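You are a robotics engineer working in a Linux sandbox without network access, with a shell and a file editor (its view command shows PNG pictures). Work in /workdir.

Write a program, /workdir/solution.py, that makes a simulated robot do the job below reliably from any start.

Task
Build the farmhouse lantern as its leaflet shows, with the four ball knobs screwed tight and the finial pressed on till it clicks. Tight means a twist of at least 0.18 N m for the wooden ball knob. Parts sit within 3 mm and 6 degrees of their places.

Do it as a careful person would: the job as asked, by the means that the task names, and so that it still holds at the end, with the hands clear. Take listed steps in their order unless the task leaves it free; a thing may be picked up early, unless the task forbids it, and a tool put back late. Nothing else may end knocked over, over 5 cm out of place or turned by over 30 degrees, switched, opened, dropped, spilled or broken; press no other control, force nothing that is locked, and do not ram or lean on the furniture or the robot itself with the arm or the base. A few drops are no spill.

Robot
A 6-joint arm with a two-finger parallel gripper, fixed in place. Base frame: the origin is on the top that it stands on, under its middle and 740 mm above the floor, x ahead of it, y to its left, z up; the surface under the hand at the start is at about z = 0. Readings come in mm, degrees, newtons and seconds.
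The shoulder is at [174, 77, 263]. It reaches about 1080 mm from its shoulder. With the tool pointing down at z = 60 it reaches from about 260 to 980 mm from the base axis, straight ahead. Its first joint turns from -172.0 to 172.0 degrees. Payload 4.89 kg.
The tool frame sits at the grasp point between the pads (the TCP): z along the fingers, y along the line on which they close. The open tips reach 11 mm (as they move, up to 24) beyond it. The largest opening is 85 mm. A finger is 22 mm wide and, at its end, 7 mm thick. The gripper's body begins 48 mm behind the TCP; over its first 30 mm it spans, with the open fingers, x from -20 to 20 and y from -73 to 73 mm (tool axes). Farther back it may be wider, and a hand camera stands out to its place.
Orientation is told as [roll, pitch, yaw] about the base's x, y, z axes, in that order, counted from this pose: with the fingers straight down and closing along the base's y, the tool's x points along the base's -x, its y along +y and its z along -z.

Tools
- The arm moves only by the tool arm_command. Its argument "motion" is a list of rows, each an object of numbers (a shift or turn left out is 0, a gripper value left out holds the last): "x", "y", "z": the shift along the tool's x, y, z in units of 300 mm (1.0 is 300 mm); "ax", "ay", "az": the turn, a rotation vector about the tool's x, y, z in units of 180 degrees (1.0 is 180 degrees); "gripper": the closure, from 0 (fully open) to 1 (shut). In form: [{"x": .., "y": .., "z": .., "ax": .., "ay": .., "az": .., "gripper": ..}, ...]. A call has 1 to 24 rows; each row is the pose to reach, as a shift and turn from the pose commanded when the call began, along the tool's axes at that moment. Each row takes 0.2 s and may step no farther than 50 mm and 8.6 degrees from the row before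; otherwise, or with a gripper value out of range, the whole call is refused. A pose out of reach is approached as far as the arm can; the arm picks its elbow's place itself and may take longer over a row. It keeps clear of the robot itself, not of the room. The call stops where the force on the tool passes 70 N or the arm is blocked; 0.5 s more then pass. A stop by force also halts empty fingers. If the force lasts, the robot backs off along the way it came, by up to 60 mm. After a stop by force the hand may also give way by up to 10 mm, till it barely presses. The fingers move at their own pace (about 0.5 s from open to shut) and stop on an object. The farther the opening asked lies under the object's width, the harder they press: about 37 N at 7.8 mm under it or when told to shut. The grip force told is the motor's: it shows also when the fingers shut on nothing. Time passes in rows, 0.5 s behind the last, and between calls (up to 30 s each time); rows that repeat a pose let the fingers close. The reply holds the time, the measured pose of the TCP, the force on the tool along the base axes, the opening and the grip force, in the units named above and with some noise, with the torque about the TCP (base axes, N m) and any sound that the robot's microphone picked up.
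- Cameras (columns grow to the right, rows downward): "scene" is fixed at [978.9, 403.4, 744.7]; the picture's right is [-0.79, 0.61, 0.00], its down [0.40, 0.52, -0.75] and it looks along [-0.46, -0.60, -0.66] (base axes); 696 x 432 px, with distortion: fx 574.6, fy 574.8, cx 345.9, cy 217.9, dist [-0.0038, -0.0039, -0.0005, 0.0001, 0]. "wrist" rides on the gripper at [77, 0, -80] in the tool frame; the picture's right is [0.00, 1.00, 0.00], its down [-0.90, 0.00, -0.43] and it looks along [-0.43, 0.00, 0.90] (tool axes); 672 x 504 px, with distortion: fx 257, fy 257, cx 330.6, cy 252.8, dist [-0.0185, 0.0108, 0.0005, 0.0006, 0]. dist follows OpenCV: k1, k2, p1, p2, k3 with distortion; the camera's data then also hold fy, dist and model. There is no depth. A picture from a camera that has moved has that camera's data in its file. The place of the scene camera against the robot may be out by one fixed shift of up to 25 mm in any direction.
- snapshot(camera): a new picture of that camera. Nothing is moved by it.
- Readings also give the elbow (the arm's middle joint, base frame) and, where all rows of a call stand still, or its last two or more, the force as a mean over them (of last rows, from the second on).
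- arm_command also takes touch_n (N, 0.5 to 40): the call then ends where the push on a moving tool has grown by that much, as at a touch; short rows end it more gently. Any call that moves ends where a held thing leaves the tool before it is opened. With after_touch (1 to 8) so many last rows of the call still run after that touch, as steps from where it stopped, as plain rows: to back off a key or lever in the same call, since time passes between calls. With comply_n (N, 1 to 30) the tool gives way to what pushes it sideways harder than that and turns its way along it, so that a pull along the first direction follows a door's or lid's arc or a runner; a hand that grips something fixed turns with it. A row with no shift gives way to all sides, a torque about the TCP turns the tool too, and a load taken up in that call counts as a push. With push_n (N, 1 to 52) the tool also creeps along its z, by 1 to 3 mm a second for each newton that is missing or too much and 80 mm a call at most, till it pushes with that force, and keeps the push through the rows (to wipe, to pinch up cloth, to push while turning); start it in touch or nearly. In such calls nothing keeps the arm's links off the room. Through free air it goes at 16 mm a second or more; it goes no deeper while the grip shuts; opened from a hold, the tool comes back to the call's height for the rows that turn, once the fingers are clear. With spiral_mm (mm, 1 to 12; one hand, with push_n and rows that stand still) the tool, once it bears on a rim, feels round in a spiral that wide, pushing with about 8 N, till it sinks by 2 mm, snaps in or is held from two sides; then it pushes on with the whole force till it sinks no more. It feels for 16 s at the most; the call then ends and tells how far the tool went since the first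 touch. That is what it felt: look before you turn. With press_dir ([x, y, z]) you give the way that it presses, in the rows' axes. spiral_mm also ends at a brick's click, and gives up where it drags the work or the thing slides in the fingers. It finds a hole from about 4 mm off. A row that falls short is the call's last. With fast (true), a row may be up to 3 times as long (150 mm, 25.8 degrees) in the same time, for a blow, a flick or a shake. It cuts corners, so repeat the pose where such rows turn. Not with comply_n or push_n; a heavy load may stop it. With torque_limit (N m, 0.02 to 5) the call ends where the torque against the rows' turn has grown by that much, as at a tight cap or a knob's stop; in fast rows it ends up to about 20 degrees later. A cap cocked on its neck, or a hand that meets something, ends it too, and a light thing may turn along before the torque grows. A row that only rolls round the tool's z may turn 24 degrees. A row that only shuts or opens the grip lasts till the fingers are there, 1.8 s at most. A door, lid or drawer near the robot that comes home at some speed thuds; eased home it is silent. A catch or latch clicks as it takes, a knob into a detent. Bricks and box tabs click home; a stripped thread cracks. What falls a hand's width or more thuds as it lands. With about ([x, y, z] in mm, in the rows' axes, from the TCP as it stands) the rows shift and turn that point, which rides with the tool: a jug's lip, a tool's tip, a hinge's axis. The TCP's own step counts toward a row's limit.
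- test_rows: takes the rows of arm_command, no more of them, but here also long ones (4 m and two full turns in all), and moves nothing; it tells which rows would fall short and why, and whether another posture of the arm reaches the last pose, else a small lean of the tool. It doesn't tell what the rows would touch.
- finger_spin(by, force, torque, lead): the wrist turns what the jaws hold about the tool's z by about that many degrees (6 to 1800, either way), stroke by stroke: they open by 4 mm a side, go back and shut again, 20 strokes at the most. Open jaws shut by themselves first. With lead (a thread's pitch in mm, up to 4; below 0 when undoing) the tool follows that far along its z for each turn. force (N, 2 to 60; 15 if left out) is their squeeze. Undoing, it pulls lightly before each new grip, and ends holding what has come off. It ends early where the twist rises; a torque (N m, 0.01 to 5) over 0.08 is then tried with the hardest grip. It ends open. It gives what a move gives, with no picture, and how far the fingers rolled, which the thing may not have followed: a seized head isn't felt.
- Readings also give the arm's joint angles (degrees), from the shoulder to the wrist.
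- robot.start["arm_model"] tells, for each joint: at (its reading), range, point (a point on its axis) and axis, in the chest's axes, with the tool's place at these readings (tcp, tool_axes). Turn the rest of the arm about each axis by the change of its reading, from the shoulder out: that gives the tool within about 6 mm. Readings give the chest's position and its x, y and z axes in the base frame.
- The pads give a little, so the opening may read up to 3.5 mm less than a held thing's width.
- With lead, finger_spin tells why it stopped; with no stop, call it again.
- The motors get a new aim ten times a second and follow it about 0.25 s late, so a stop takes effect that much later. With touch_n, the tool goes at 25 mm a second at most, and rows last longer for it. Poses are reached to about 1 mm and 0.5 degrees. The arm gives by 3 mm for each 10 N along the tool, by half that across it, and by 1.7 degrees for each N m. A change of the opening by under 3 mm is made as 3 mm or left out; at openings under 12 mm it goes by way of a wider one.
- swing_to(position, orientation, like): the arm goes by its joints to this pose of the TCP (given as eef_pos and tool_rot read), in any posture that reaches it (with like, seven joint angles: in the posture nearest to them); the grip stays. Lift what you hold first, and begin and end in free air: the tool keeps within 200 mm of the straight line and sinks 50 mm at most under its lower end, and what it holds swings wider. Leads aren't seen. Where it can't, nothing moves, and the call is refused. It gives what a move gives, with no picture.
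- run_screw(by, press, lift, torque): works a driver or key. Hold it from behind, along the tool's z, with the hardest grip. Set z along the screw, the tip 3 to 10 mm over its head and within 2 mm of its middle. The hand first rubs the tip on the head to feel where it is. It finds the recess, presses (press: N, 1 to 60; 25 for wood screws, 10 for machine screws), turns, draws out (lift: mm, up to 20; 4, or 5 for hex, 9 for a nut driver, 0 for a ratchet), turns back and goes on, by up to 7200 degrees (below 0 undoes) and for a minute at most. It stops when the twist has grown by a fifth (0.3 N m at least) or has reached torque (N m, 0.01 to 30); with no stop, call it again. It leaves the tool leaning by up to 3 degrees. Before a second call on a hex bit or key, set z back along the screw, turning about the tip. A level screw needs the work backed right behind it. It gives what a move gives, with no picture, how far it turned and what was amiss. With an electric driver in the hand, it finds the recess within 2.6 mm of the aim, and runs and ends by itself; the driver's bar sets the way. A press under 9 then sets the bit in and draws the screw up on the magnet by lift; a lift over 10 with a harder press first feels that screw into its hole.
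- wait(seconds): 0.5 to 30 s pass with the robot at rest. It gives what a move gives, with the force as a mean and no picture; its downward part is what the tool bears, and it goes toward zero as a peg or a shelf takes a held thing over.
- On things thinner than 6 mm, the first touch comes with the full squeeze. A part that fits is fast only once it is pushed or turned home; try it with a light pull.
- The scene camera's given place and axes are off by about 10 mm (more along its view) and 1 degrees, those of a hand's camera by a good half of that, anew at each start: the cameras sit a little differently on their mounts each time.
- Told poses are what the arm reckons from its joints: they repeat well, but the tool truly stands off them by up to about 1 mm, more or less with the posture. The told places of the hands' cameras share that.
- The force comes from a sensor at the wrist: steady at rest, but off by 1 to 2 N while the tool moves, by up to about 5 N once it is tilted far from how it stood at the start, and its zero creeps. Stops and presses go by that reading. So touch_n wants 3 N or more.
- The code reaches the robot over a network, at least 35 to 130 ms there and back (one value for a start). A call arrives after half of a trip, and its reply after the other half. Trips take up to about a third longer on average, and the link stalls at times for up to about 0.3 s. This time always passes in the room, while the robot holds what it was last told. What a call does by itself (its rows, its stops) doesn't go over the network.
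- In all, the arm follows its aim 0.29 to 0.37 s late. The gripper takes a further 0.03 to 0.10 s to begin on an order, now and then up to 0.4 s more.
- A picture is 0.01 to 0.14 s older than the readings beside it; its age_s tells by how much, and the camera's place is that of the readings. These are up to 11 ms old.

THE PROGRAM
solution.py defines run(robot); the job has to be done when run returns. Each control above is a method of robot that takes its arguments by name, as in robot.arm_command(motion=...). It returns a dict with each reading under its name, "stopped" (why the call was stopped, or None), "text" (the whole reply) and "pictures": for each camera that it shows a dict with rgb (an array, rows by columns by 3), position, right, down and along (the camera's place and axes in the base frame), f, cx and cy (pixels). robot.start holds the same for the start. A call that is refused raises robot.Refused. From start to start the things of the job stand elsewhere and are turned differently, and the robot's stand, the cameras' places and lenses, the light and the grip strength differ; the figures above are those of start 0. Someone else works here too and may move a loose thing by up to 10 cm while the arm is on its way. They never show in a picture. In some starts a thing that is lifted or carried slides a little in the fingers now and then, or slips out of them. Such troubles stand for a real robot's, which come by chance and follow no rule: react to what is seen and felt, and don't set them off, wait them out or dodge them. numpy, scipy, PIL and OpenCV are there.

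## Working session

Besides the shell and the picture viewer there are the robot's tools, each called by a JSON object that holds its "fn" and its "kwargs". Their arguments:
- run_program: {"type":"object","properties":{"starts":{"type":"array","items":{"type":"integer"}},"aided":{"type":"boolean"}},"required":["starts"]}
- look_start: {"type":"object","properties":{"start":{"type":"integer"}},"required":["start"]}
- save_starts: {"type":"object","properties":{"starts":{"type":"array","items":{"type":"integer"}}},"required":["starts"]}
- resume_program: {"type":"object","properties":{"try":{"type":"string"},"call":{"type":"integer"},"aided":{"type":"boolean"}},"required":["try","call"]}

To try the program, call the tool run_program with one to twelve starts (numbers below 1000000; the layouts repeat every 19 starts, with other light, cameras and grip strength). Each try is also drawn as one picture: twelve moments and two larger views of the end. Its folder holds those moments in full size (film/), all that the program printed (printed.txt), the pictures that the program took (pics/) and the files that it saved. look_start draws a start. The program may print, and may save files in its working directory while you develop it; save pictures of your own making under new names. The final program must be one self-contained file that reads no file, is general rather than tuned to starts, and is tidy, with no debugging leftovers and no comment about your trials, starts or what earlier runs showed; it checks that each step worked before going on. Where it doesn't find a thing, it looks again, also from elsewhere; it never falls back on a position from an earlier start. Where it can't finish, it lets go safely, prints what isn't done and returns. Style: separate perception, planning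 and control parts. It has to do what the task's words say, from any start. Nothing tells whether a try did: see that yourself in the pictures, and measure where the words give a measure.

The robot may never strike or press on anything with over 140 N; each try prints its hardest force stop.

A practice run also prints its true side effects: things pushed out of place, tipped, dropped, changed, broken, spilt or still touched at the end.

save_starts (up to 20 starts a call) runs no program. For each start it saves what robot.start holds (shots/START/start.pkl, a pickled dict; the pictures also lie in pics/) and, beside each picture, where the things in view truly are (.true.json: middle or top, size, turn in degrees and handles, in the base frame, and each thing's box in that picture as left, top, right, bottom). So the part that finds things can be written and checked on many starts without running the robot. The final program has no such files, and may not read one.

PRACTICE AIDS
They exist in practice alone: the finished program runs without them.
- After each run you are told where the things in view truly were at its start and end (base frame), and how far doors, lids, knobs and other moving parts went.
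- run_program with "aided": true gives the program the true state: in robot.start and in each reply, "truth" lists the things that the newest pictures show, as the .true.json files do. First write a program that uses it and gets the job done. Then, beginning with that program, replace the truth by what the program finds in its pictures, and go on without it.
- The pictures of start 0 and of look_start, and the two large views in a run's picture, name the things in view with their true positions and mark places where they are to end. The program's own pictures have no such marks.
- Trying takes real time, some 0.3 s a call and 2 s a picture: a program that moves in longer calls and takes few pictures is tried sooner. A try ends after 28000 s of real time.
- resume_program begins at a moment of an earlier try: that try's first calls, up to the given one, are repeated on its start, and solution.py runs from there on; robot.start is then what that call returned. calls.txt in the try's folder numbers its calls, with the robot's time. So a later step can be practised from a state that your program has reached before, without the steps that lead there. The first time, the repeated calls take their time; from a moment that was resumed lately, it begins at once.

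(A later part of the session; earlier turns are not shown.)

```bash
cd /workdir && wc -l src/*.py dev/*.py && cat src/00_head.py src/10_shapes.py src/11_solids.py src/12_kit.py
```

```text
   103 src/00_head.py
    38 src/10_shapes.py
   169 src/11_solids.py
   109 src/12_kit.py
   149 src/20_camera.py
   114 src/21_fit.py
   174 src/22_search.py
    64 src/23_fixtures.py
   179 src/30_room.py
   188 src/31_plans.py
    79 src/40_arm.py
   271 src/50_job.py
    49 dev/ba0.py
    42 dev/base0.py
     5 dev/build.py
    56 dev/debug.py
    48 dev/lib.py
    40 dev/meas.py
    34 dev/meas2.py
     5 dev/t1.py
    10 dev/t2.py
    19 dev/t3.py
    21 dev/t4.py
    14 dev/t5.py
    23 dev/t6.py
    19 dev/t7.py
    30 dev/t8.py
    56 dev/t9.py
    12 dev/t9b.py
    18 dev/x_selfcol.py
  2138 total
"""Builds the farmhouse lantern as its leaflet shows.

The file has five parts: geometry, the kit's shapes, perception, planning and control; the job itself comes last.
Lengths are in mm, angles in degrees, forces in newtons.
"""
import copy
import functools
import itertools
from dataclasses import dataclass

import cv2
import numpy as np
from scipy import ndimage
from scipy.optimize import least_squares
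from scipy.spatial import ConvexHull, cKDTree
from scipy.spatial.transform import Rotation


class Trouble(Exception):
    """A step did not go as planned."""


# ======================================================================================================================
# Geometry: poses are 4 x 4 matrices
# ======================================================================================================================

EX, EY, EZ = np.eye(3)
FINGERS_DOWN = np.diag([-1.0, 1.0, -1.0])


def unit(v):
    v = np.asarray(v, float)
    return v / np.maximum(np.linalg.norm(v, axis=-1, keepdims=True), 1e-9)


def spin(axis, degrees=1.0):
    return cv2.Rodrigues(np.radians(np.asarray(axis, float) * degrees))[0]


def turn_of(rot):
    return Rotation.from_matrix(rot[:3, :3]).as_rotvec(degrees=True)


def pose(place=(0, 0, 0), rot=None):
    out = np.eye(4)
    out[:3, 3] = place
    if rot is not None:
        out[:3, :3] = rot
    return out


def inv(frame):
    return pose(-frame[:3, :3].T @ frame[:3, 3], frame[:3, :3].T)


def apply(frame, points):
    return np.asarray(points, float) @ frame[:3, :3].T + frame[:3, 3]


def shifted(frame, by):
    return pose(frame[:3, 3] + by, frame[:3, :3])


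def nudged(frame, step):
    """The frame shifted by step[:3] and turned about its origin by step[3:]."""
    return pose(frame[:3, 3] + step[:3], spin(step[3:]) @ frame[:3, :3])


def angle_between(a, b):
    return float(np.degrees(np.arccos(np.clip(unit(a) @ unit(b), -1, 1))))


def align(a, b):
    """The least rotation that takes direction a to direction b."""
    axis = np.cross(a, b)
    if np.linalg.norm(axis) < 1e-9:
        axis = np.cross(a, EX if abs(unit(a)[0]) < 0.9 else EY)
    return spin(unit(axis), angle_between(a, b))


def heading(v):
    return float(np.degrees(np.arctan2(v[1], v[0])))


def level(degrees):
    return spin(EZ, degrees)[:, 0]


def wrap(degrees):
    return (degrees + 180.0) % 360.0 - 180.0


def hand_down(yaw, lean=0.0):
    """The hand's attitude with the camera looking towards yaw; a positive lean points the fingers back from there."""
    return spin(EZ, yaw) @ spin(EY, lean) @ FINGERS_DOWN


def hand_yaw(frame):
    return heading(frame[:3, 1]) - 90.0


def box_corners(low, high):
    return np.array(list(itertools.product(*zip(low, high))), float)


# ======================================================================================================================
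# Shapes of the hand and of the kit
# ======================================================================================================================

CAMERA_PLACE = (77.0, 0.0, -80.0)
FULL_OPENING = 85.3


def tip_reach(opening):
    """How far the finger tips stand out beyond the TCP."""
    return np.sqrt(57.0 ** 2 - (opening / 2 - 4.5) ** 2) - 32.0


def finger_blocks(opening):
    """Corner points of convex blocks that hold the fingers and the palm, in the tool's frame."""
    inner, tip = opening / 2, tip_reach(opening)
    knuckle = np.interp(opening, [0, 25, 85], [-68, -72, -95])
    outlines = [(11.5, [(inner, tip), (inner + 8, tip), (inner + 12, tip - 8), (inner + 13, tip - 39), (inner, tip - 39)]),
                (15.0, [(inner, tip - 38), (inner + 14, tip - 37), (inner + 33, tip - 47), (inner + 30, tip - 58),
                        (inner, tip - 58)]),
                (20.0, [(inner, tip - 55), (inner + 14, tip - 50), (20, -90), (5, -85)]),
                (15.0, [(inner + 16, tip - 50), (inner + 33, tip - 47), (71, knuckle), (50, knuckle)])]
    blocks = [np.array([(x, side * y, z) for y, z in outline for x in (-half, half)])
              for half, outline in outlines for side in (-1, 1)]
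    blocks.append(np.vstack([box_corners((-16, -20, -48), (16, 20, -56)), box_corners((-21, -42, -75), (21, 42, -95))]))
    return blocks


@functools.lru_cache(maxsize=None)
def hand_hulls(opening):
    """The whole hand as convex hulls: their corners, and the planes of each."""
    body = [(39 * np.cos(angle), 39 * np.sin(angle), z) for angle in np.radians(range(0, 360, 30)) for z in (-95, -170)]
    blocks = finger_blocks(opening) + [np.array(body), box_corners((-57, -19, -131), (-30, 19, -82)),
                                       np.vstack([box_corners((63, -23, -121), (100, 23, -82)),
                                                  box_corners((30, -23, -135), (38, 23, -120))])]
    return np.vstack(blocks), [np.unique(ConvexHull(block).equations.round(4), axis=0) for block in blocks]


class Lathe:
    """A turned solid about an upright axis; its profile (radius, height) runs from the foot's middle to the top's."""

    def __init__(self, profile, at=(0.0, 0.0), spacing=2.0):
        self.profile = np.array(profile, float)
        self.at = np.array([*at, 0.0])
        self.spacing = spacing
        self.runs = np.diff(self.profile, axis=0)
        self.normals = unit(self.runs)[:, ::-1] * (1, -1)

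    def distance(self, points):
        local = points - self.at
        flat = np.stack([np.hypot(local[..., 0], local[..., 1]), local[..., 2]], -1)[..., None, :] - self.profile[:-1]
        share = np.clip((flat * self.runs).sum(-1) / (self.runs ** 2).sum(-1), 0, 1)
        gap = np.linalg.norm(flat - share[..., None] * self.runs, axis=-1).min(-1)
        rise = flat[..., 1] / np.where(self.runs[:, 1] == 0, 1e-9, self.runs[:, 1])
        crossings = ((rise >= 0) & (rise < 1) & (flat[..., 0] < rise * self.runs[:, 0])).sum(-1)
        return np.where(crossings % 2 == 1, -gap, gap)

    def surface(self, spacing):
        rings = [start + run * share for start, run in zip(self.profile, self.runs)
                 for share in np.arange(0, 1, spacing / np.linalg.norm(run))]
        return self.at + [(radius * np.cos(angle), radius * np.sin(angle), height) for radius, height in rings
                          for angle in np.linspace(0, 2 * np.pi, int(6.3 * radius / spacing) + 2)[1:]]

    def edges(self, eye):
        """Points and tangents of the outline and the sharp rims, as seen from the eye."""
        eye = eye - self.at
        reach, bearing = np.hypot(*eye[:2]), np.arctan2(eye[1], eye[0])
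        points, tangents = [], []
        for start, run, normal in zip(self.profile, self.runs, self.normals):
            cosine = (start[0] - normal[1] / normal[0] * (eye[2] - start[1])) / reach if abs(normal[0]) > 0.1 else 2.0
            if abs(cosine) < 0.98:
                count = int(np.clip(np.linalg.norm(run) / self.spacing, 1, 30))
                line = start + run * ((np.arange(count) + 0.5) / count)[:, None]
                for angle in bearing + np.arccos(cosine) * np.array([-1, 1]):
                    plane = np.array([[np.cos(angle), np.sin(angle), 0], EZ])
                    points.append(line @ plane)
                    tangents.append(np.tile(unit(run) @ plane, (count, 1)))
        for (radius, height), below, above in zip(self.profile[1:], self.normals, self.normals[1:]):
            if below[0] * above[1] - below[1] * above[0] <= 0 or radius < 1:
                continue
            angles = np.linspace(0, 2 * np.pi, int(np.clip(6.3 * radius / self.spacing, 12, 48)), endpoint=False)
            out = np.c_[np.cos(angles), np.sin(angles), 0 * angles]
            facing = [n[0] * (out @ eye - radius) + n[1] * (eye[2] - height) > 0 for n in (below, above)]
            shown = facing[0] | facing[1] if below @ above < 0.4 else facing[0] ^ facing[1]
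            points.append((radius * out + height * EZ)[shown])
            tangents.append(np.cross(EZ, out)[shown])
        return np.vstack(points) + self.at, np.vstack(tangents)


class Block:
    """A box, or a box that narrows upwards."""

    def __init__(self, foot, low, high, top=None, spacing=4.0):
        signs = np.array([(1, 1), (-1, 1), (-1, -1), (1, -1)]) / 2
        self.corners = np.vstack([np.c_[signs * foot, [low] * 4], np.c_[signs * (top or foot), [high] * 4]])
        faces = [(3, 2, 1, 0), (4, 5, 6, 7)] + [(k, (k + 1) % 4, 4 + (k + 1) % 4, 4 + k) for k in range(4)]
        self.faces = corners = self.corners[np.array(faces)]
        self.normals = unit(np.cross(corners[:, 1] - corners[:, 0], corners[:, 2] - corners[:, 1]))
        self.offsets = (self.normals * corners[:, 0]).sum(1)
        points, tangents, sides = [], [], []
        for (i, first), (j, second) in itertools.combinations(enumerate(faces), 2):
            shared = sorted(set(first) & set(second))
            if len(shared) == 2:
                a, b = self.corners[shared]
                count = max(int(np.linalg.norm(b - a) / spacing), 1)
                points += list(a + (b - a) * ((np.arange(count) + 0.5) / count)[:, None])
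                tangents += [unit(b - a)] * count
                sides += [(i, j)] * count
        self.points, self.tangents, self.sides = np.array(points), np.array(tangents), np.array(sides)

    def distance(self, points):
        beyond = points @ self.normals.T - self.offsets
        return np.linalg.norm(np.maximum(beyond, 0), axis=-1) + np.minimum(beyond.max(-1), 0)

    def surface(self, spacing):
        def count(a, b):
            return int(np.linalg.norm(b - a) / spacing) + 2

        return np.vstack([np.linspace(*np.linspace((a, d), (b, c), count(a, b), axis=1), count(a, d)).reshape(-1, 3)
                          for a, b, c, d in self.faces])

    def edges(self, eye):
        shown = (self.normals @ eye > self.offsets)[self.sides].any(1)
        return self.points[shown], self.tangents[shown]


class Bore:
    """The mouth of a hole in a level face that looks up (+1) or down (-1)."""

    def __init__(self, place, radius, facing):
        angles = np.linspace(0, 2 * np.pi, 20, endpoint=False)
        out = np.c_[np.cos(angles), np.sin(angles), 0 * angles]
        self.place, self.facing = np.array(place, float), facing
        self.points, self.tangents = self.place + radius * out, np.cross(EZ, out)

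    def edges(self, eye):
        count = len(self.points) if unit(eye - self.place)[2] * self.facing > 0.25 else 0
        return self.points[:count], self.tangents[:count]


@dataclass(eq=False)
class Shape:
    name: str
    solids: list
    bores: list
    height: float
    radius: float
    tone: tuple               # as View.tones gives it

    def surface(self):
        return np.vstack([solid.surface(4.0) for solid in self.solids])

    def resembles(self, tones):
        return np.nan_to_num(np.exp(-0.5 * (((tones - self.tone) / (0.35, 0.07, 0.07)) ** 2).sum(-1)))

    def distance(self, points):
        return np.min([solid.distance(points) for solid in self.solids], axis=0)

    def edges(self, eye):
        points, tangents = zip(*(piece.edges(eye) for piece in self.solids + self.bores))
        return np.vstack(points), np.vstack(tangents)


@dataclass(eq=False)
class Part:
    """A shape at a pose; the shape's origin is the middle of its foot."""
    shape: Shape
    pose: np.ndarray
    score: float = 0.0

    @property
    def axis(self):
        return self.pose[:3, 2]

    @property
    def middle(self):
        return self.at(self.shape.height / 2)

    @property
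    def tilt(self):
        return angle_between(self.axis, EZ)

    @property
    def surface(self):
        return apply(self.pose, self.shape.surface)

    def at(self, height, x=0.0, y=0.0):
        return apply(self.pose, (x, y, height))

    def moved(self, frame):
        return Part(self.shape, frame @ self.pose, self.score)

    def turned(self, rot, pivot):
        return self.moved(pose(pivot - rot @ pivot, rot))

    def distance(self, points):
        """Distance from the part's surface; it is exact only within 40 mm."""
        local = apply(inv(self.pose), points)
        out = np.maximum(np.hypot(local[..., 0], local[..., 1]) - self.shape.radius,
                         np.maximum(-local[..., 2], local[..., 2] - self.shape.height))
        near = out < 40
        if near.any():
            out[near] = self.shape.distance(local[near])
        return out


ROD_OFFSET, ROD_TOP, SLAB_TOP, STUD_TOP, BORE = 50.0, 178.0, 22.0, 29.0, 3.65
CUP_FLOOR, ROOF_PLATE, ROOF_SEAT = 12.5, 8.0, 48.0
ROD_PLACES = [(x * ROD_OFFSET, y * ROD_OFFSET) for x, y in ((1, 1), (-1, 1), (-1, -1), (1, -1))]

BASE = Shape("base",
             [Block((149.7, 149.7), 4, SLAB_TOP, spacing=5),
              Lathe([(0, SLAB_TOP), (3.9, SLAB_TOP), (3.9, STUD_TOP - 1), (2.9, STUD_TOP), (0, STUD_TOP)])]
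             + [Lathe([(0, SLAB_TOP), (2.8, SLAB_TOP), (2.8, ROD_TOP - 1), (2, ROD_TOP), (0, ROD_TOP)], at, 4)
                for at in ROD_PLACES], [], ROD_TOP, 107, (-0.5, -0.02, -0.05))
CUP = Shape("cup", [Lathe([(0, 0), (28.8, 0), (28.8, 21.5), (25.7, 21.5), (25.7, CUP_FLOOR), (0, CUP_FLOOR)])],
            [Bore((0, 0, CUP_FLOOR), 25.5, 1)], 22, 30, (0.1, -0.02, -0.03))
CANDLE = Shape("candle", [Lathe([(0, 0), (24.9, 0), (24.9, 69.6), (20.2, 69.6), (19, 66), (0, 66)], spacing=3),
                          Lathe([(0, 66), (1.5, 68), (3.3, 73), (0, 84)])], [], 84, 25, (0.25, 0.03, 0.09))
RAIL = Shape("rail", [Block((127.8, 23.8), 0, 13.9)],
             [Bore((x, 0, z), BORE, up) for x in (-ROD_OFFSET, ROD_OFFSET) for z, up in ((0, -1), (13.9, 1))],
             14, 66, (-0.4, 0.27, 0.27))
SPINDLE = Shape("spindle",
                [Lathe([(0, 0), (12, 0), (12, 12), (9.5, 15), (12, 20), (12, 60), (9.5, 65), (12, 68), (12, 80), (0, 80)])],
                [Bore((0, 0, 0), 3.45, -1), Bore((0, 0, 80), 3.45, 1)], 80, 12, (0.25, 0.0, 0.0))
ROOF = Shape("roof",
             [Block((133.8, 133.8), 0, ROOF_PLATE), Block((70, 70), ROOF_PLATE, 26, (32, 32), spacing=9),
              Block((32, 32), 26, ROOF_SEAT), Lathe([(0, ROOF_SEAT), (2.8, ROOF_SEAT), (2.8, 55), (2, 56), (0, 56)])],
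             [Bore((*at, ROOF_PLATE), BORE, 1) for at in ROD_PLACES], 56, 95, (-1.4, -0.02, -0.06))
KNOB = Shape("knob", [Lathe([(0, 0), (9.9, 0), (9.9, 2.5), (13.9, 8), (13.9, 20.3), (9.2, 25.9), (5.6, 29.5), (0, 29.5)])],
             [Bore((0, 0, 0), 3.15, -1)], 30, 14, (0.1, 0.1, 0.17))
FINIAL = Shape("finial", [Lathe([(0, 0), (11, 0), (11, 12), (7, 16), (10.5, 22.5), (9.7, 25.5), (0.5, 42.4), (0, 42.4)])],
               [Bore((0, 0, 0), 3.1, -1)], 42, 11, (0.25, 0.0, 0.0))
KIT = {BASE: 1, ROOF: 1, RAIL: 8, CANDLE: 1, CUP: 1, SPINDLE: 4, FINIAL: 1, KNOB: 4}

FLOORS = (0.0, 9.0)               # the table's top and the mat's
TABLE_TONE = (0.04, 0.10, 0.165)


@dataclass(eq=False)
class Rest:
    """A way in which a shape can lie on a level floor."""
    shape: Shape
    roll: float               # about the shape's x axis, from upright
    lift: float               # of its middle over the floor
    mark: float               # height of its plainest outline
    width: float              # of its narrow side, seen from above
    yaws: tuple = (0,)

    def part(self, place, floor, yaw):
        rot = spin(EZ, yaw) @ spin(EX, self.roll)
        return Part(self.shape, pose(np.array([*place, floor + self.lift]) - rot[:, 2] * self.shape.height / 2, rot))


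RESTS = [Rest(BASE, 0, 89, SLAB_TOP, 150, range(0, 90, 3)),
         Rest(ROOF, 0, 28, ROOF_PLATE, 134, range(0, 90, 3)),
         Rest(RAIL, 0, 7, 14, 24, range(0, 180, 4)),
         Rest(RAIL, 90, 12, 24, 14, range(0, 180, 4)),
         Rest(CANDLE, 0, 42, 70, 50),
         Rest(CANDLE, 90, 25, 25, 50, range(0, 360, 12)),
         Rest(CUP, 0, 11, 21, 58),
         Rest(SPINDLE, 0, 40, 80, 24),
         Rest(SPINDLE, 90, 12, 12, 24, range(0, 180, 9)),
         Rest(FINIAL, 90, 11, 11, 22, range(0, 360, 15)),
         Rest(FINIAL, 0, 21, 12, 22),
         Rest(KNOB, 0, 15, 14, 28),
         Rest(KNOB, 90, 14, 14, 28, range(0, 360, 30))]


@dataclass
class Grip:
    """How a part is taken."""
    width: float
    tips: float               # height of the finger tips over its foot, when it stands
    turns: range              # the hand's possible turns about its axis
    waist: float = None       # where along its axis it is taken, when it lies


ROUND = range(0, 360, 15)
GRIPS = {CUP: Grip(57.6, 6, ROUND, 14), CANDLE: Grip(50, 44, ROUND, 40), SPINDLE: Grip(24, 63, ROUND, 45),
         KNOB: Grip(28, 10, ROUND, 16), FINIAL: Grip(22, 4, ROUND, 13.5),
         RAIL: Grip(24, 3, range(0, 360, 180)), ROOF: Grip(32, 29, range(0, 360, 90))}


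@dataclass
class Step:
    """One part of the lantern, with its seat in the base's frame."""
    shape: Shape
    seat: np.ndarray
    entry: float              # height of its foot where it meets what guides it
    view_from: tuple          # where it is held, from there and in the hand's axes, to look at both

    @property
    def rise(self):
        return self.entry - self.seat[2, 3]


def leaflet_steps():
    def rails(height, turn):
        return [Step(RAIL, pose(rot=spin(EZ, turn)) @ pose((0, side * ROD_OFFSET, height)), ROD_TOP, (0, 28, -22))
                for side in (1, -1)]

    spindles = SLAB_TOP + 2 * RAIL.height
    upper = spindles + SPINDLE.height
    roof = upper + 2 * RAIL.height
    return [Step(CUP, pose((0, 0, SLAB_TOP)), STUD_TOP, (0, 0, -75)),
            Step(CANDLE, pose((0, 0, SLAB_TOP + CUP_FLOOR)), SLAB_TOP + CUP.height, (0, 0, -55)),
            *rails(SLAB_TOP, 0), *rails(SLAB_TOP + RAIL.height, 90),
            *(Step(SPINDLE, pose((*place, spindles)), ROD_TOP, (0, 0, -45)) for place in ROD_PLACES),
            *rails(upper, 90), *rails(upper + RAIL.height, 0),
            Step(ROOF, pose((0, 0, roof)), ROD_TOP, (-40, 0, -22)),
            *(Step(KNOB, pose((*place, roof + ROOF_PLATE)), ROD_TOP, (0, 0, -32)) for place in ROD_PLACES),
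            Step(FINIAL, pose((0, 0, roof + ROOF_SEAT)), roof + ROOF.height, (0, 0, -28))]
```

```bash
cd /workdir && cat src/30_room.py src/31_plans.py
```

```text
# ======================================================================================================================
# Planning
# ======================================================================================================================

APPROACH = 70.0               # the last stretch to a part runs this far along the fingers


def backed(tool, distance):
    return shifted(tool, -distance * tool[:3, 2])


class Chain:
    """The arm's joints, as the robot describes them."""
    REAR_LIMIT = -120.0       # the room behind the robot is unseen, so its joints stay ahead of this x
    SWING_LIMIT = -105.5      # beyond this angle of the first joint the forearm nears the post on the stand
    ELBOW_RANGE = (12.0, 157.0)
    SPARE = np.array([5, 5, 0, 5, 5, 12])

    def __init__(self, start):
        model, chest = start["arm_model"], pose(start["chest position"], np.array(start["chest axes"]).T)
        used = np.flatnonzero(np.any(model["axis"], axis=1))
        self.rest, self.limits = np.array(model["at"])[used], np.array(model["range"])[used]
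        self.limits += np.c_[self.SPARE, -self.SPARE]
        self.limits[0, 0], self.limits[2] = self.SWING_LIMIT, self.ELBOW_RANGE
        self.points = apply(chest, np.array(model["point"])[used])
        self.axes = unit(np.array(model["axis"])[used] @ chest[:3, :3].T)
        self.tool = chest @ pose(model["tcp"], Rotation.from_matrix(np.array(model["tool_axes"]).T).as_matrix())
        self.hub = self.points[0] * (1, 1, 0)
        self.hand_length = (self.tool[:3, 3] - self.points[4]) @ self.tool[:3, 2]

    def forward(self, joints):
        """The tool's pose, and a point on and the direction of each joint's axis."""
        frame, points, axes = np.eye(4), [], []
        for point, axis, angle in zip(self.points, self.axes, joints - self.rest):
            points.append(apply(frame, point))
            axes.append(frame[:3, :3] @ axis)
            rot = spin(axis, angle)
            frame = frame @ pose(point - rot @ point, rot)
        return frame @ self.tool, np.array(points), np.array(axes)

    def wrist(self, tool):
        """Bearing and reach of the point where the last two axes meet."""
        place = backed(tool, self.hand_length)[:3, 3] - self.hub
        return np.array([heading(place), np.hypot(*place[:2])])

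    def angles(self, target):
        """Joint angles for a pose in the posture of the start, or None."""
        joints, swing = self.rest.copy(), wrap(self.wrist(target)[0] - self.wrist(self.tool)[0])
        joints[0] += swing
        joints[-1] += swing - wrap(hand_yaw(target) - hand_yaw(self.tool))
        for _ in range(25):
            tool, points, axes = self.forward(joints)
            error = np.r_[target[:3, 3] - tool[:3, 3], 5 * turn_of(target @ inv(tool))]
            if np.linalg.norm(error) < 1:
                return np.r_[joints[:-1], wrap(joints[-1])]
            slopes = np.c_[np.radians(np.cross(axes, tool[:3, 3] - points)), 5 * axes].T
            step = np.linalg.solve(slopes.T @ slopes + 0.05 * np.eye(len(joints)), slopes.T @ error)
            joints += step * min(1, 25 / abs(step).max())
        return None

    def links(self, target):
        """Points along the forearm and the wrist at a pose; None where the arm can't hold it clear of itself."""
        joints = self.angles(target)
        if joints is None or (joints < self.limits[:, 0]).any() or (joints > self.limits[:, 1]).any() or joints[4] < 20:
            return None
        points = self.forward(joints)[1]
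        hand = np.linspace(target[:3, 3], backed(target, self.hand_length)[:3, 3], 6)
        if (points[2:, 0].min() < self.REAR_LIMIT or np.linalg.norm(hand - points[1], axis=1).min() < 155
                or np.linalg.norm(points[3] - self.hub - 150 * EZ) < 180):
            return None
        corners = [*points[2:5], hand[-1], points[5]]
        return np.vstack([np.linspace(a, b, 9 if k == 0 else 4) for k, (a, b) in enumerate(zip(corners, corners[1:]))])


class Room:
    """What is known of the table: the fixtures, the lantern so far and the loose parts."""
    STAND = np.vstack([Block((370, 442), 0, 72).surface(8.0) - 30 * EX,
                       Lathe([(0, 72), (36, 72), (36, 800), (0, 800)], (-153, -145)).surface(12.0)])
    LINK_RADIUS, FAR, FLOOR_GAP = 50.0, 25.0, 0.4
    TALLEST_LOOSE = 95.0

    def __init__(self, chain, fixtures, parts):
        self.chain, self.fixtures = chain, fixtures
        self.base = next(part for part in parts if part.shape is BASE)
        self.loose = [part for part in parts if part.shape is not BASE]
        self.built = []
        self.shunned = []         # poses that failed, each with the tool's axis that mattered

    def seat(self, step):
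        return Part(step.shape, self.base.pose @ step.seat)

    @property
    def lantern(self):
        return [self.base] + [self.seat(step) for step in self.built]

    @property
    def parts(self):
        return self.lantern + self.loose

    def missing(self):
        return {shape: count - sum(part.shape is shape for part in self.parts) for shape, count in KIT.items()}

    def without(self, part):
        """The room as it would be with a loose part taken out."""
        other = copy.copy(self)
        other.loose = [loose for loose in self.loose if loose is not part]
        return other

    def near(self, place, reach):
        return [part for part in self.parts if np.linalg.norm((part.middle - place)[:2]) < reach + part.shape.radius]

    def obstacles(self, place, reach=420.0):
        points = np.vstack([self.STAND, self.fixtures.points] + [part.surface for part in self.near(place, reach)])
        return points[np.linalg.norm(points[:, :2] - place[:2], axis=1) < reach]

    def hand_gap(self, tool, opening, obstacles):
        """The least distance of the hand from the obstacles, FAR at the most; mat and table count only at a touch."""
        corners, hulls = hand_hulls(round(opening))
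        local = apply(inv(tool), obstacles)
        close = ((local > corners.min(0) - self.FAR) & (local < corners.max(0) + self.FAR)).all(1)
        gaps = np.min([(local[close] @ planes[:, :3].T + planes[:, 3]).max(1) for planes in hulls], axis=0)
        on_mat = obstacles[close, 2] == FLOORS[1]
        corners = apply(tool, corners)
        if min(corners[:, 2].min() - FLOORS[0], gaps[on_mat].min(initial=self.FAR)) < self.FLOOR_GAP:
            return 0.0
        return min(gaps[~on_mat].min(initial=self.FAR), corners[:, 0].min() - self.STAND[:, 0].min())

    def reachable(self, tool, obstacles):
        """Whether the arm can hold this pose with its links clear of everything."""
        if any(np.linalg.norm((tool - bad)[:3, 3]) < 12 and angle_between(tool[:3, axis], bad[:3, axis]) < 7
               for bad, axis in self.shunned):
            return False
        links = self.chain.links(tool)
        if links is None or links[:, 2].min() < self.LINK_RADIUS + 20:
            return False
        high = obstacles[obstacles[:, 2] > links[:, 2].min() - self.LINK_RADIUS][::3]
        return bool((np.linalg.norm(high[:, None] - links, axis=2) > self.LINK_RADIUS).all())

    def way_gap(self, tool, opening, obstacles, needed):
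        """The hand's least gap at a pose and on its way there; 0 if that is under what is needed, or out of reach."""
        above = backed(tool, APPROACH)
        stages = [backed(tool, back) for back in (0, 20, 45)] + [shifted(above, up * EZ) for up in (0, 45, 90)]
        gap = self.FAR
        for stage in stages:
            gap = min(gap, self.hand_gap(stage, opening, obstacles))
            if gap < needed:
                return 0.0
        return gap if all(self.reachable(stages[index], obstacles) for index in (0, 3, 5)) else 0.0

    def route(self, start, goal, opening, held=None):
        """Key poses from one pose to another: up, round the robot above all that is on the way, and down."""
        chain, turn = self.chain, wrap(hand_yaw(goal) - hand_yaw(start))
        first, last = chain.angles(start), chain.angles(goal)
        if first is not None and last is not None:
            by_joints = (last - first)[0] - (last - first)[-1]
            turn = by_joints + wrap(turn - by_joints)
        leans = [turn_of(end[:3, :3] @ hand_down(hand_yaw(end)).T) for end in (start, goal)]
        count = int(max(np.linalg.norm((goal - start)[:2, 3]) / 38, (abs(turn) + np.linalg.norm(leans[1] - leans[0])) / 7.5)) + 2
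        arc = []
        for (bearing, reach), lean, yaw in zip(np.linspace(chain.wrist(start), chain.wrist(goal), count),
                                               np.linspace(*leans, count), hand_yaw(start) + np.linspace(0, turn, count)):
            rot = spin(lean) @ hand_down(yaw)
            arc.append(pose(chain.hub + reach * level(bearing) + chain.hand_length * rot[:, 2] * (1, 1, 0), rot))
        load = np.vstack([hand_hulls(round(opening))[0]] + ([held.surface[::5]] if held else []))
        obstacles = self.obstacles((start + goal)[:3, 3] / 2, np.linalg.norm((goal - start)[:2, 3]) / 2 + 320)[::2]
        obstacles = obstacles[(obstacles[:, 2] > FLOORS[1]) & (obstacles[:, 2] < 320)]
        heights = np.zeros(len(arc))
        for index, frame in enumerate(arc):
            for points in (apply(frame, load[load[:, 2] > -60]), apply(frame, load[load[:, 2] <= -60])):
                under = ((obstacles[:, :2] > points[:, :2].min(0) - 18) & (obstacles[:, :2] < points[:, :2].max(0) + 18)).all(1)
                top = max(obstacles[under, 2].max(initial=0) + 20, self.TALLEST_LOOSE + 8)
                heights[index] = max(heights[index], top - points[:, 2].min())
        heights = ndimage.maximum_filter1d(heights, 3)
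        heights[[0, -1]] = np.maximum(heights[[0, -1]], (start[2, 3], goal[2, 3]))
        heights = (heights - 35 * abs(np.arange(len(arc)) - np.arange(len(arc))[:, None])).max(1)
        heights = np.minimum(np.maximum.accumulate(heights), np.maximum.accumulate(heights[::-1])[::-1])
        return [shifted(frame, height * EZ) for frame, height in zip(arc, heights)] + [goal]


LEAST_GAP = 2.5
STANDING = 22.0               # a part that is tilted less counts as standing


@dataclass
class Grasp:
    """A hold on a part."""
    hand: np.ndarray          # in the part's frame
    width: float
    opening: float
    merit: float


def holds(point, rot, depth, width, merit):
    """Grasps of one point with the tips that far beyond it, with a wide and a narrow opening."""
    hand = pose(point, rot) @ pose((0, 0, depth - tip_reach(width)))
    return [Grasp(hand, width, width + spare, merit + spare / 4) for spare in (18, 10)]


def top_grasps(part, leans, shifts=(0,), raises=(0, 3)):
    """Holds on a standing part; only a rail can be taken off its middle."""
    grip, grasps = GRIPS[part.shape], []
    for turn, lean, shift, higher in itertools.product(grip.turns, leans, shifts if part.shape is RAIL else (0,), raises):
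        sine = np.sin(np.radians(lean))
        point = shift * EX - 7 * sine * level(turn) + (grip.tips + higher + 11 * abs(sine)) * EZ
        grasps += holds(point, hand_down(turn, lean), 0, grip.width, -2 * higher - abs(lean) / 3 - abs(shift) / 5)
    return grasps


def side_grasps(part, new_tilt):
    """Holds across a round part that does not stand; the hand's lean is shared between now and the new tilt."""
    grip = GRIPS[part.shape]
    return [grasp for off in (0, -5, 5, -10, 10, -20, 20, -32, 32, -45, 45) for turn in (0, 180)
            for depth in (1.3, 2.5, 4, 6, 9, 13) if depth < grip.width / 2 and abs(part.tilt - new_tilt) / 2 + abs(off) < 62
            for grasp in holds((0, 0, grip.waist), spin(EY, off - (part.tilt + new_tilt) / 2) @ hand_down(turn), depth,
                               grip.width, 3 * np.log(depth) - abs(off) / 8)]


def ball_grasps(part):
    """Holds on a knob from any side, however it lies."""
    return [grasp for yaw in range(0, 360, 20) for lean in (0, -18, 18, -35, 35) for depth in (3, 6)
            for grasp in holds((0, 0, KNOB.height / 2), part.pose[:3, :3].T @ hand_down(yaw, lean), depth, KNOB.height,
                               depth / 2 - abs(lean) / 5)]


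def edge_grasps(part):
    """Holds on the faces of a rail that stands on its narrow side."""
    side = np.sign(part.pose[2, 1])
    return [grasp for turn in (0, 180) for lean in (0, -15, 15, -30, 30) for shift in (0, -20, 20)
            for grasp in holds((shift, 7 * side, RAIL.height / 2), spin(EX, -90 * side) @ hand_down(turn, lean), 4,
                               RAIL.height, -abs(lean) / 2 - abs(shift) / 5)]


def best_grasp(room, part, grasps, yaw, usable=None):
    """The grasp with the best mix of merit, room for the hand and a short turn from yaw; None if there is none."""
    obstacles, best = room.without(part).obstacles(part.middle), None
    for grasp in grasps:
        grasp.merit -= abs(wrap(hand_yaw(part.pose @ grasp.hand) - yaw)) / 90
    for grasp in sorted(grasps, key=lambda option: -option.merit):
        tool = part.pose @ grasp.hand
        needed = max(LEAST_GAP, best.merit - grasp.merit if best else 0)
        if needed < 10 and room.hand_gap(tool, grasp.width, obstacles) > LEAST_GAP:
            gap = min(room.way_gap(tool, grasp.opening, obstacles, needed), 10)
            if gap > needed and (usable is None or usable(grasp)):
                grasp.merit += gap
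                best = grasp
    return best


def seating(room, step, held, yaw):
    """The hand's pose with the held part on its seat, and how far short of it the hand has to let go; or None."""
    grip, seat = GRIPS[step.shape], room.seat(step)
    obstacles, best, best_merit = room.obstacles(seat.middle), None, -np.inf
    tools = [seat.pose @ pose(rot=spin(EZ, turn)) @ inv(held.pose) for turn in grip.turns]
    for tool in sorted(tools, key=lambda option: abs(wrap(hand_yaw(option) - yaw))):
        for short in np.arange(0, step.rise - 20, 3.0) if step.shape is RAIL else (0,):
            gap = room.hand_gap(shifted(tool, short * seat.axis), grip.width + 8, obstacles)
            if gap > 3:
                merit = min(gap, 10 if short == 0 else 3) - short / 3 - abs(wrap(hand_yaw(tool) - yaw)) / 90
                if merit > best_merit and all(room.reachable(shifted(tool, up * seat.axis), obstacles)
                                              for up in (short, max(ROD_TOP - step.seat[2, 3], 0) + 40)):
                    best, best_merit = (tool, short), merit
                break
    return best


def direct_grasp(room, part, step, yaw):
    """A grasp with which the part can go straight on to the lantern."""
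    if part.tilt > STANDING:
        return None
    grasps = top_grasps(part, (0, -12, 12) if part.shape in (RAIL, ROOF) else (0,), (0, -18, 18))
    return best_grasp(room, part, grasps, yaw, lambda grasp: seating(room, step, Part(part.shape, inv(grasp.hand)), yaw))


def detours(part):
    """Ways to bring a part into a better state, best first: grasps, and the turn in which to set it down."""
    if part.tilt <= STANDING:
        yield top_grasps(part, (0, -12, 12, -24, 24), (0, -25, 25)), np.eye(3)
        yield top_grasps(part, (0, -15, 15, -36, 36, -48, 48), (0, -25, 25, -45, 45), (0, 4, 6.8)), np.eye(3)
    elif part.shape is RAIL:
        yield edge_grasps(part), spin(EX, 46 * np.sign(part.pose[2, 1]))
    elif part.shape is not ROOF:
        yield side_grasps(part, 0), np.eye(3)
        yield side_grasps(part, 90), spin(EY, 90)
    if part.shape is KNOB:
        yield ball_grasps(part), part.pose[:3, :3]


def resting(shape, rot, place):
    """A part so turned, with its middle over a place and its lowest point at the place's height."""
    frame = pose(-rot[:, 2] * shape.height / 2 * (1, 1, 0), rot)
    return Part(shape, shifted(frame, place - apply(frame, shape.surface)[:, 2].min() * EZ))


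def clears_floor(shape, rot, grasp):
    """Whether the hand stays above the floor when it sets the part down turned like rot."""
    tool = resting(shape, rot, np.zeros(3)).pose @ grasp.hand
    return apply(tool, hand_hulls(round(grasp.width))[0])[:, 2].min() > 1.0


def landing(room, part, grasp, rot, yaw):
    """The part as it would rest on a free, flat place near by, turned like rot; None if there is no such place."""
    shape, fixtures = part.shape, room.fixtures
    spots = apply(fixtures.mat_frame, [(x, y, FLOORS[1]) for x in np.arange(-fixtures.mat_half[0], fixtures.mat_half[0], 25)
                                       for y in np.arange(-fixtures.mat_half[1], fixtures.mat_half[1], 25)])
    spots = spots[fixtures.inside_mat(spots) > shape.radius + 20]
    things = room.obstacles(part.middle, 2000)
    things = things[things[:, 2] > FLOORS[1]]
    space = cKDTree(things[:, :2]).query(spots[:, :2])[0] - shape.radius
    reach = np.linalg.norm(spots - room.chain.hub, axis=1)
    cost = (np.linalg.norm(spots - part.middle, axis=1) / 5 - np.minimum(space, 110)
            + np.maximum(abs(reach - 570) - 150, 0) + np.maximum(220 - spots[:, 0], 0))
    for spot in spots[np.argsort(cost)][:40]:
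        obstacles = room.obstacles(spot)
        options = [resting(shape, spin(EZ, turn) @ rot, spot) for turn in range(0, 360, 30)]
        for down in sorted(options, key=lambda option: abs(wrap(hand_yaw(option.pose @ grasp.hand) - yaw))):
            if (down.distance(things).min() > 22 and room.way_gap(down.pose @ grasp.hand, grasp.width + 8, obstacles, 15)
                    and (down.tilt < 60 or best_grasp(room, tidied(down), upright_grasps(tidied(down)), yaw))):
                return down
    return None


def upright_grasps(part):
    return [grasp for grasp in side_grasps(part, 0) if clears_floor(part.shape, np.eye(3), grasp)]


def plan_pick(room, part, step, yaw):
    """How to take a part: a grasp, and where to set it down if it can't go straight on to the lantern; or None."""
    room = room.without(part)
    grasp = direct_grasp(room, part, step, yaw)
    if grasp:
        return grasp, None
    for grasps, rot in detours(part):
        grasp = best_grasp(room, part, [grasp for grasp in grasps if clears_floor(part.shape, rot, grasp)], yaw)
        down = grasp and landing(room, part, grasp, rot, hand_yaw(part.pose @ grasp.hand))
        if down:
            return grasp, down
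    return None


def easiest(room, step, yaw):
    """The loose part that suits the step best, or None."""
    def ease(part):
        grasp = direct_grasp(room, part, step, yaw)
        return (grasp.merit if grasp else -30) + 20 * part.score - np.linalg.norm(part.middle - room.base.middle) / 100

    parts = [part for part in room.loose if part.shape is step.shape]
    return max(parts, key=ease) if len(parts) > 1 else next(iter(parts), None)


def look_poses(room, place, yaw, count, distance):
    """Poses from which the camera has a clear sight of a place, each from another side."""
    obstacles, chosen = room.obstacles(place), []
    screens = [part for part in room.near(place, 150) if part.distance(place[None])[0] > 12]
    options = [(abs(turn) / 30 + lean / 10 + farther / 15,
                backed(pose(place, spin(level(side), lean) @ hand_down(yaw + turn)), distance + farther))
               for turn in (0, -60, 60, -120, 120, 180) for lean in (0, 20, 36) for farther in (0, 45, 100)
               for side in range(0, 360, 45 if lean else 360)]
    for _, tool in sorted(options, key=lambda option: option[0]):
        sight = apply(tool, CAMERA_PLACE) - place
        if (len(chosen) < count and angle_between(sight, EZ) < 45
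                and all(angle_between(sight, apply(other, CAMERA_PLACE) - place) > 30 for other in chosen)
                and all(screen.distance(place + unit(sight) * SIGHT_STEPS[4:, None]).min() > 10 for screen in screens)
                and room.hand_gap(tool, FULL_OPENING, obstacles) > 15 and room.reachable(tool, obstacles)):
            chosen.append(tool)
    return chosen
```

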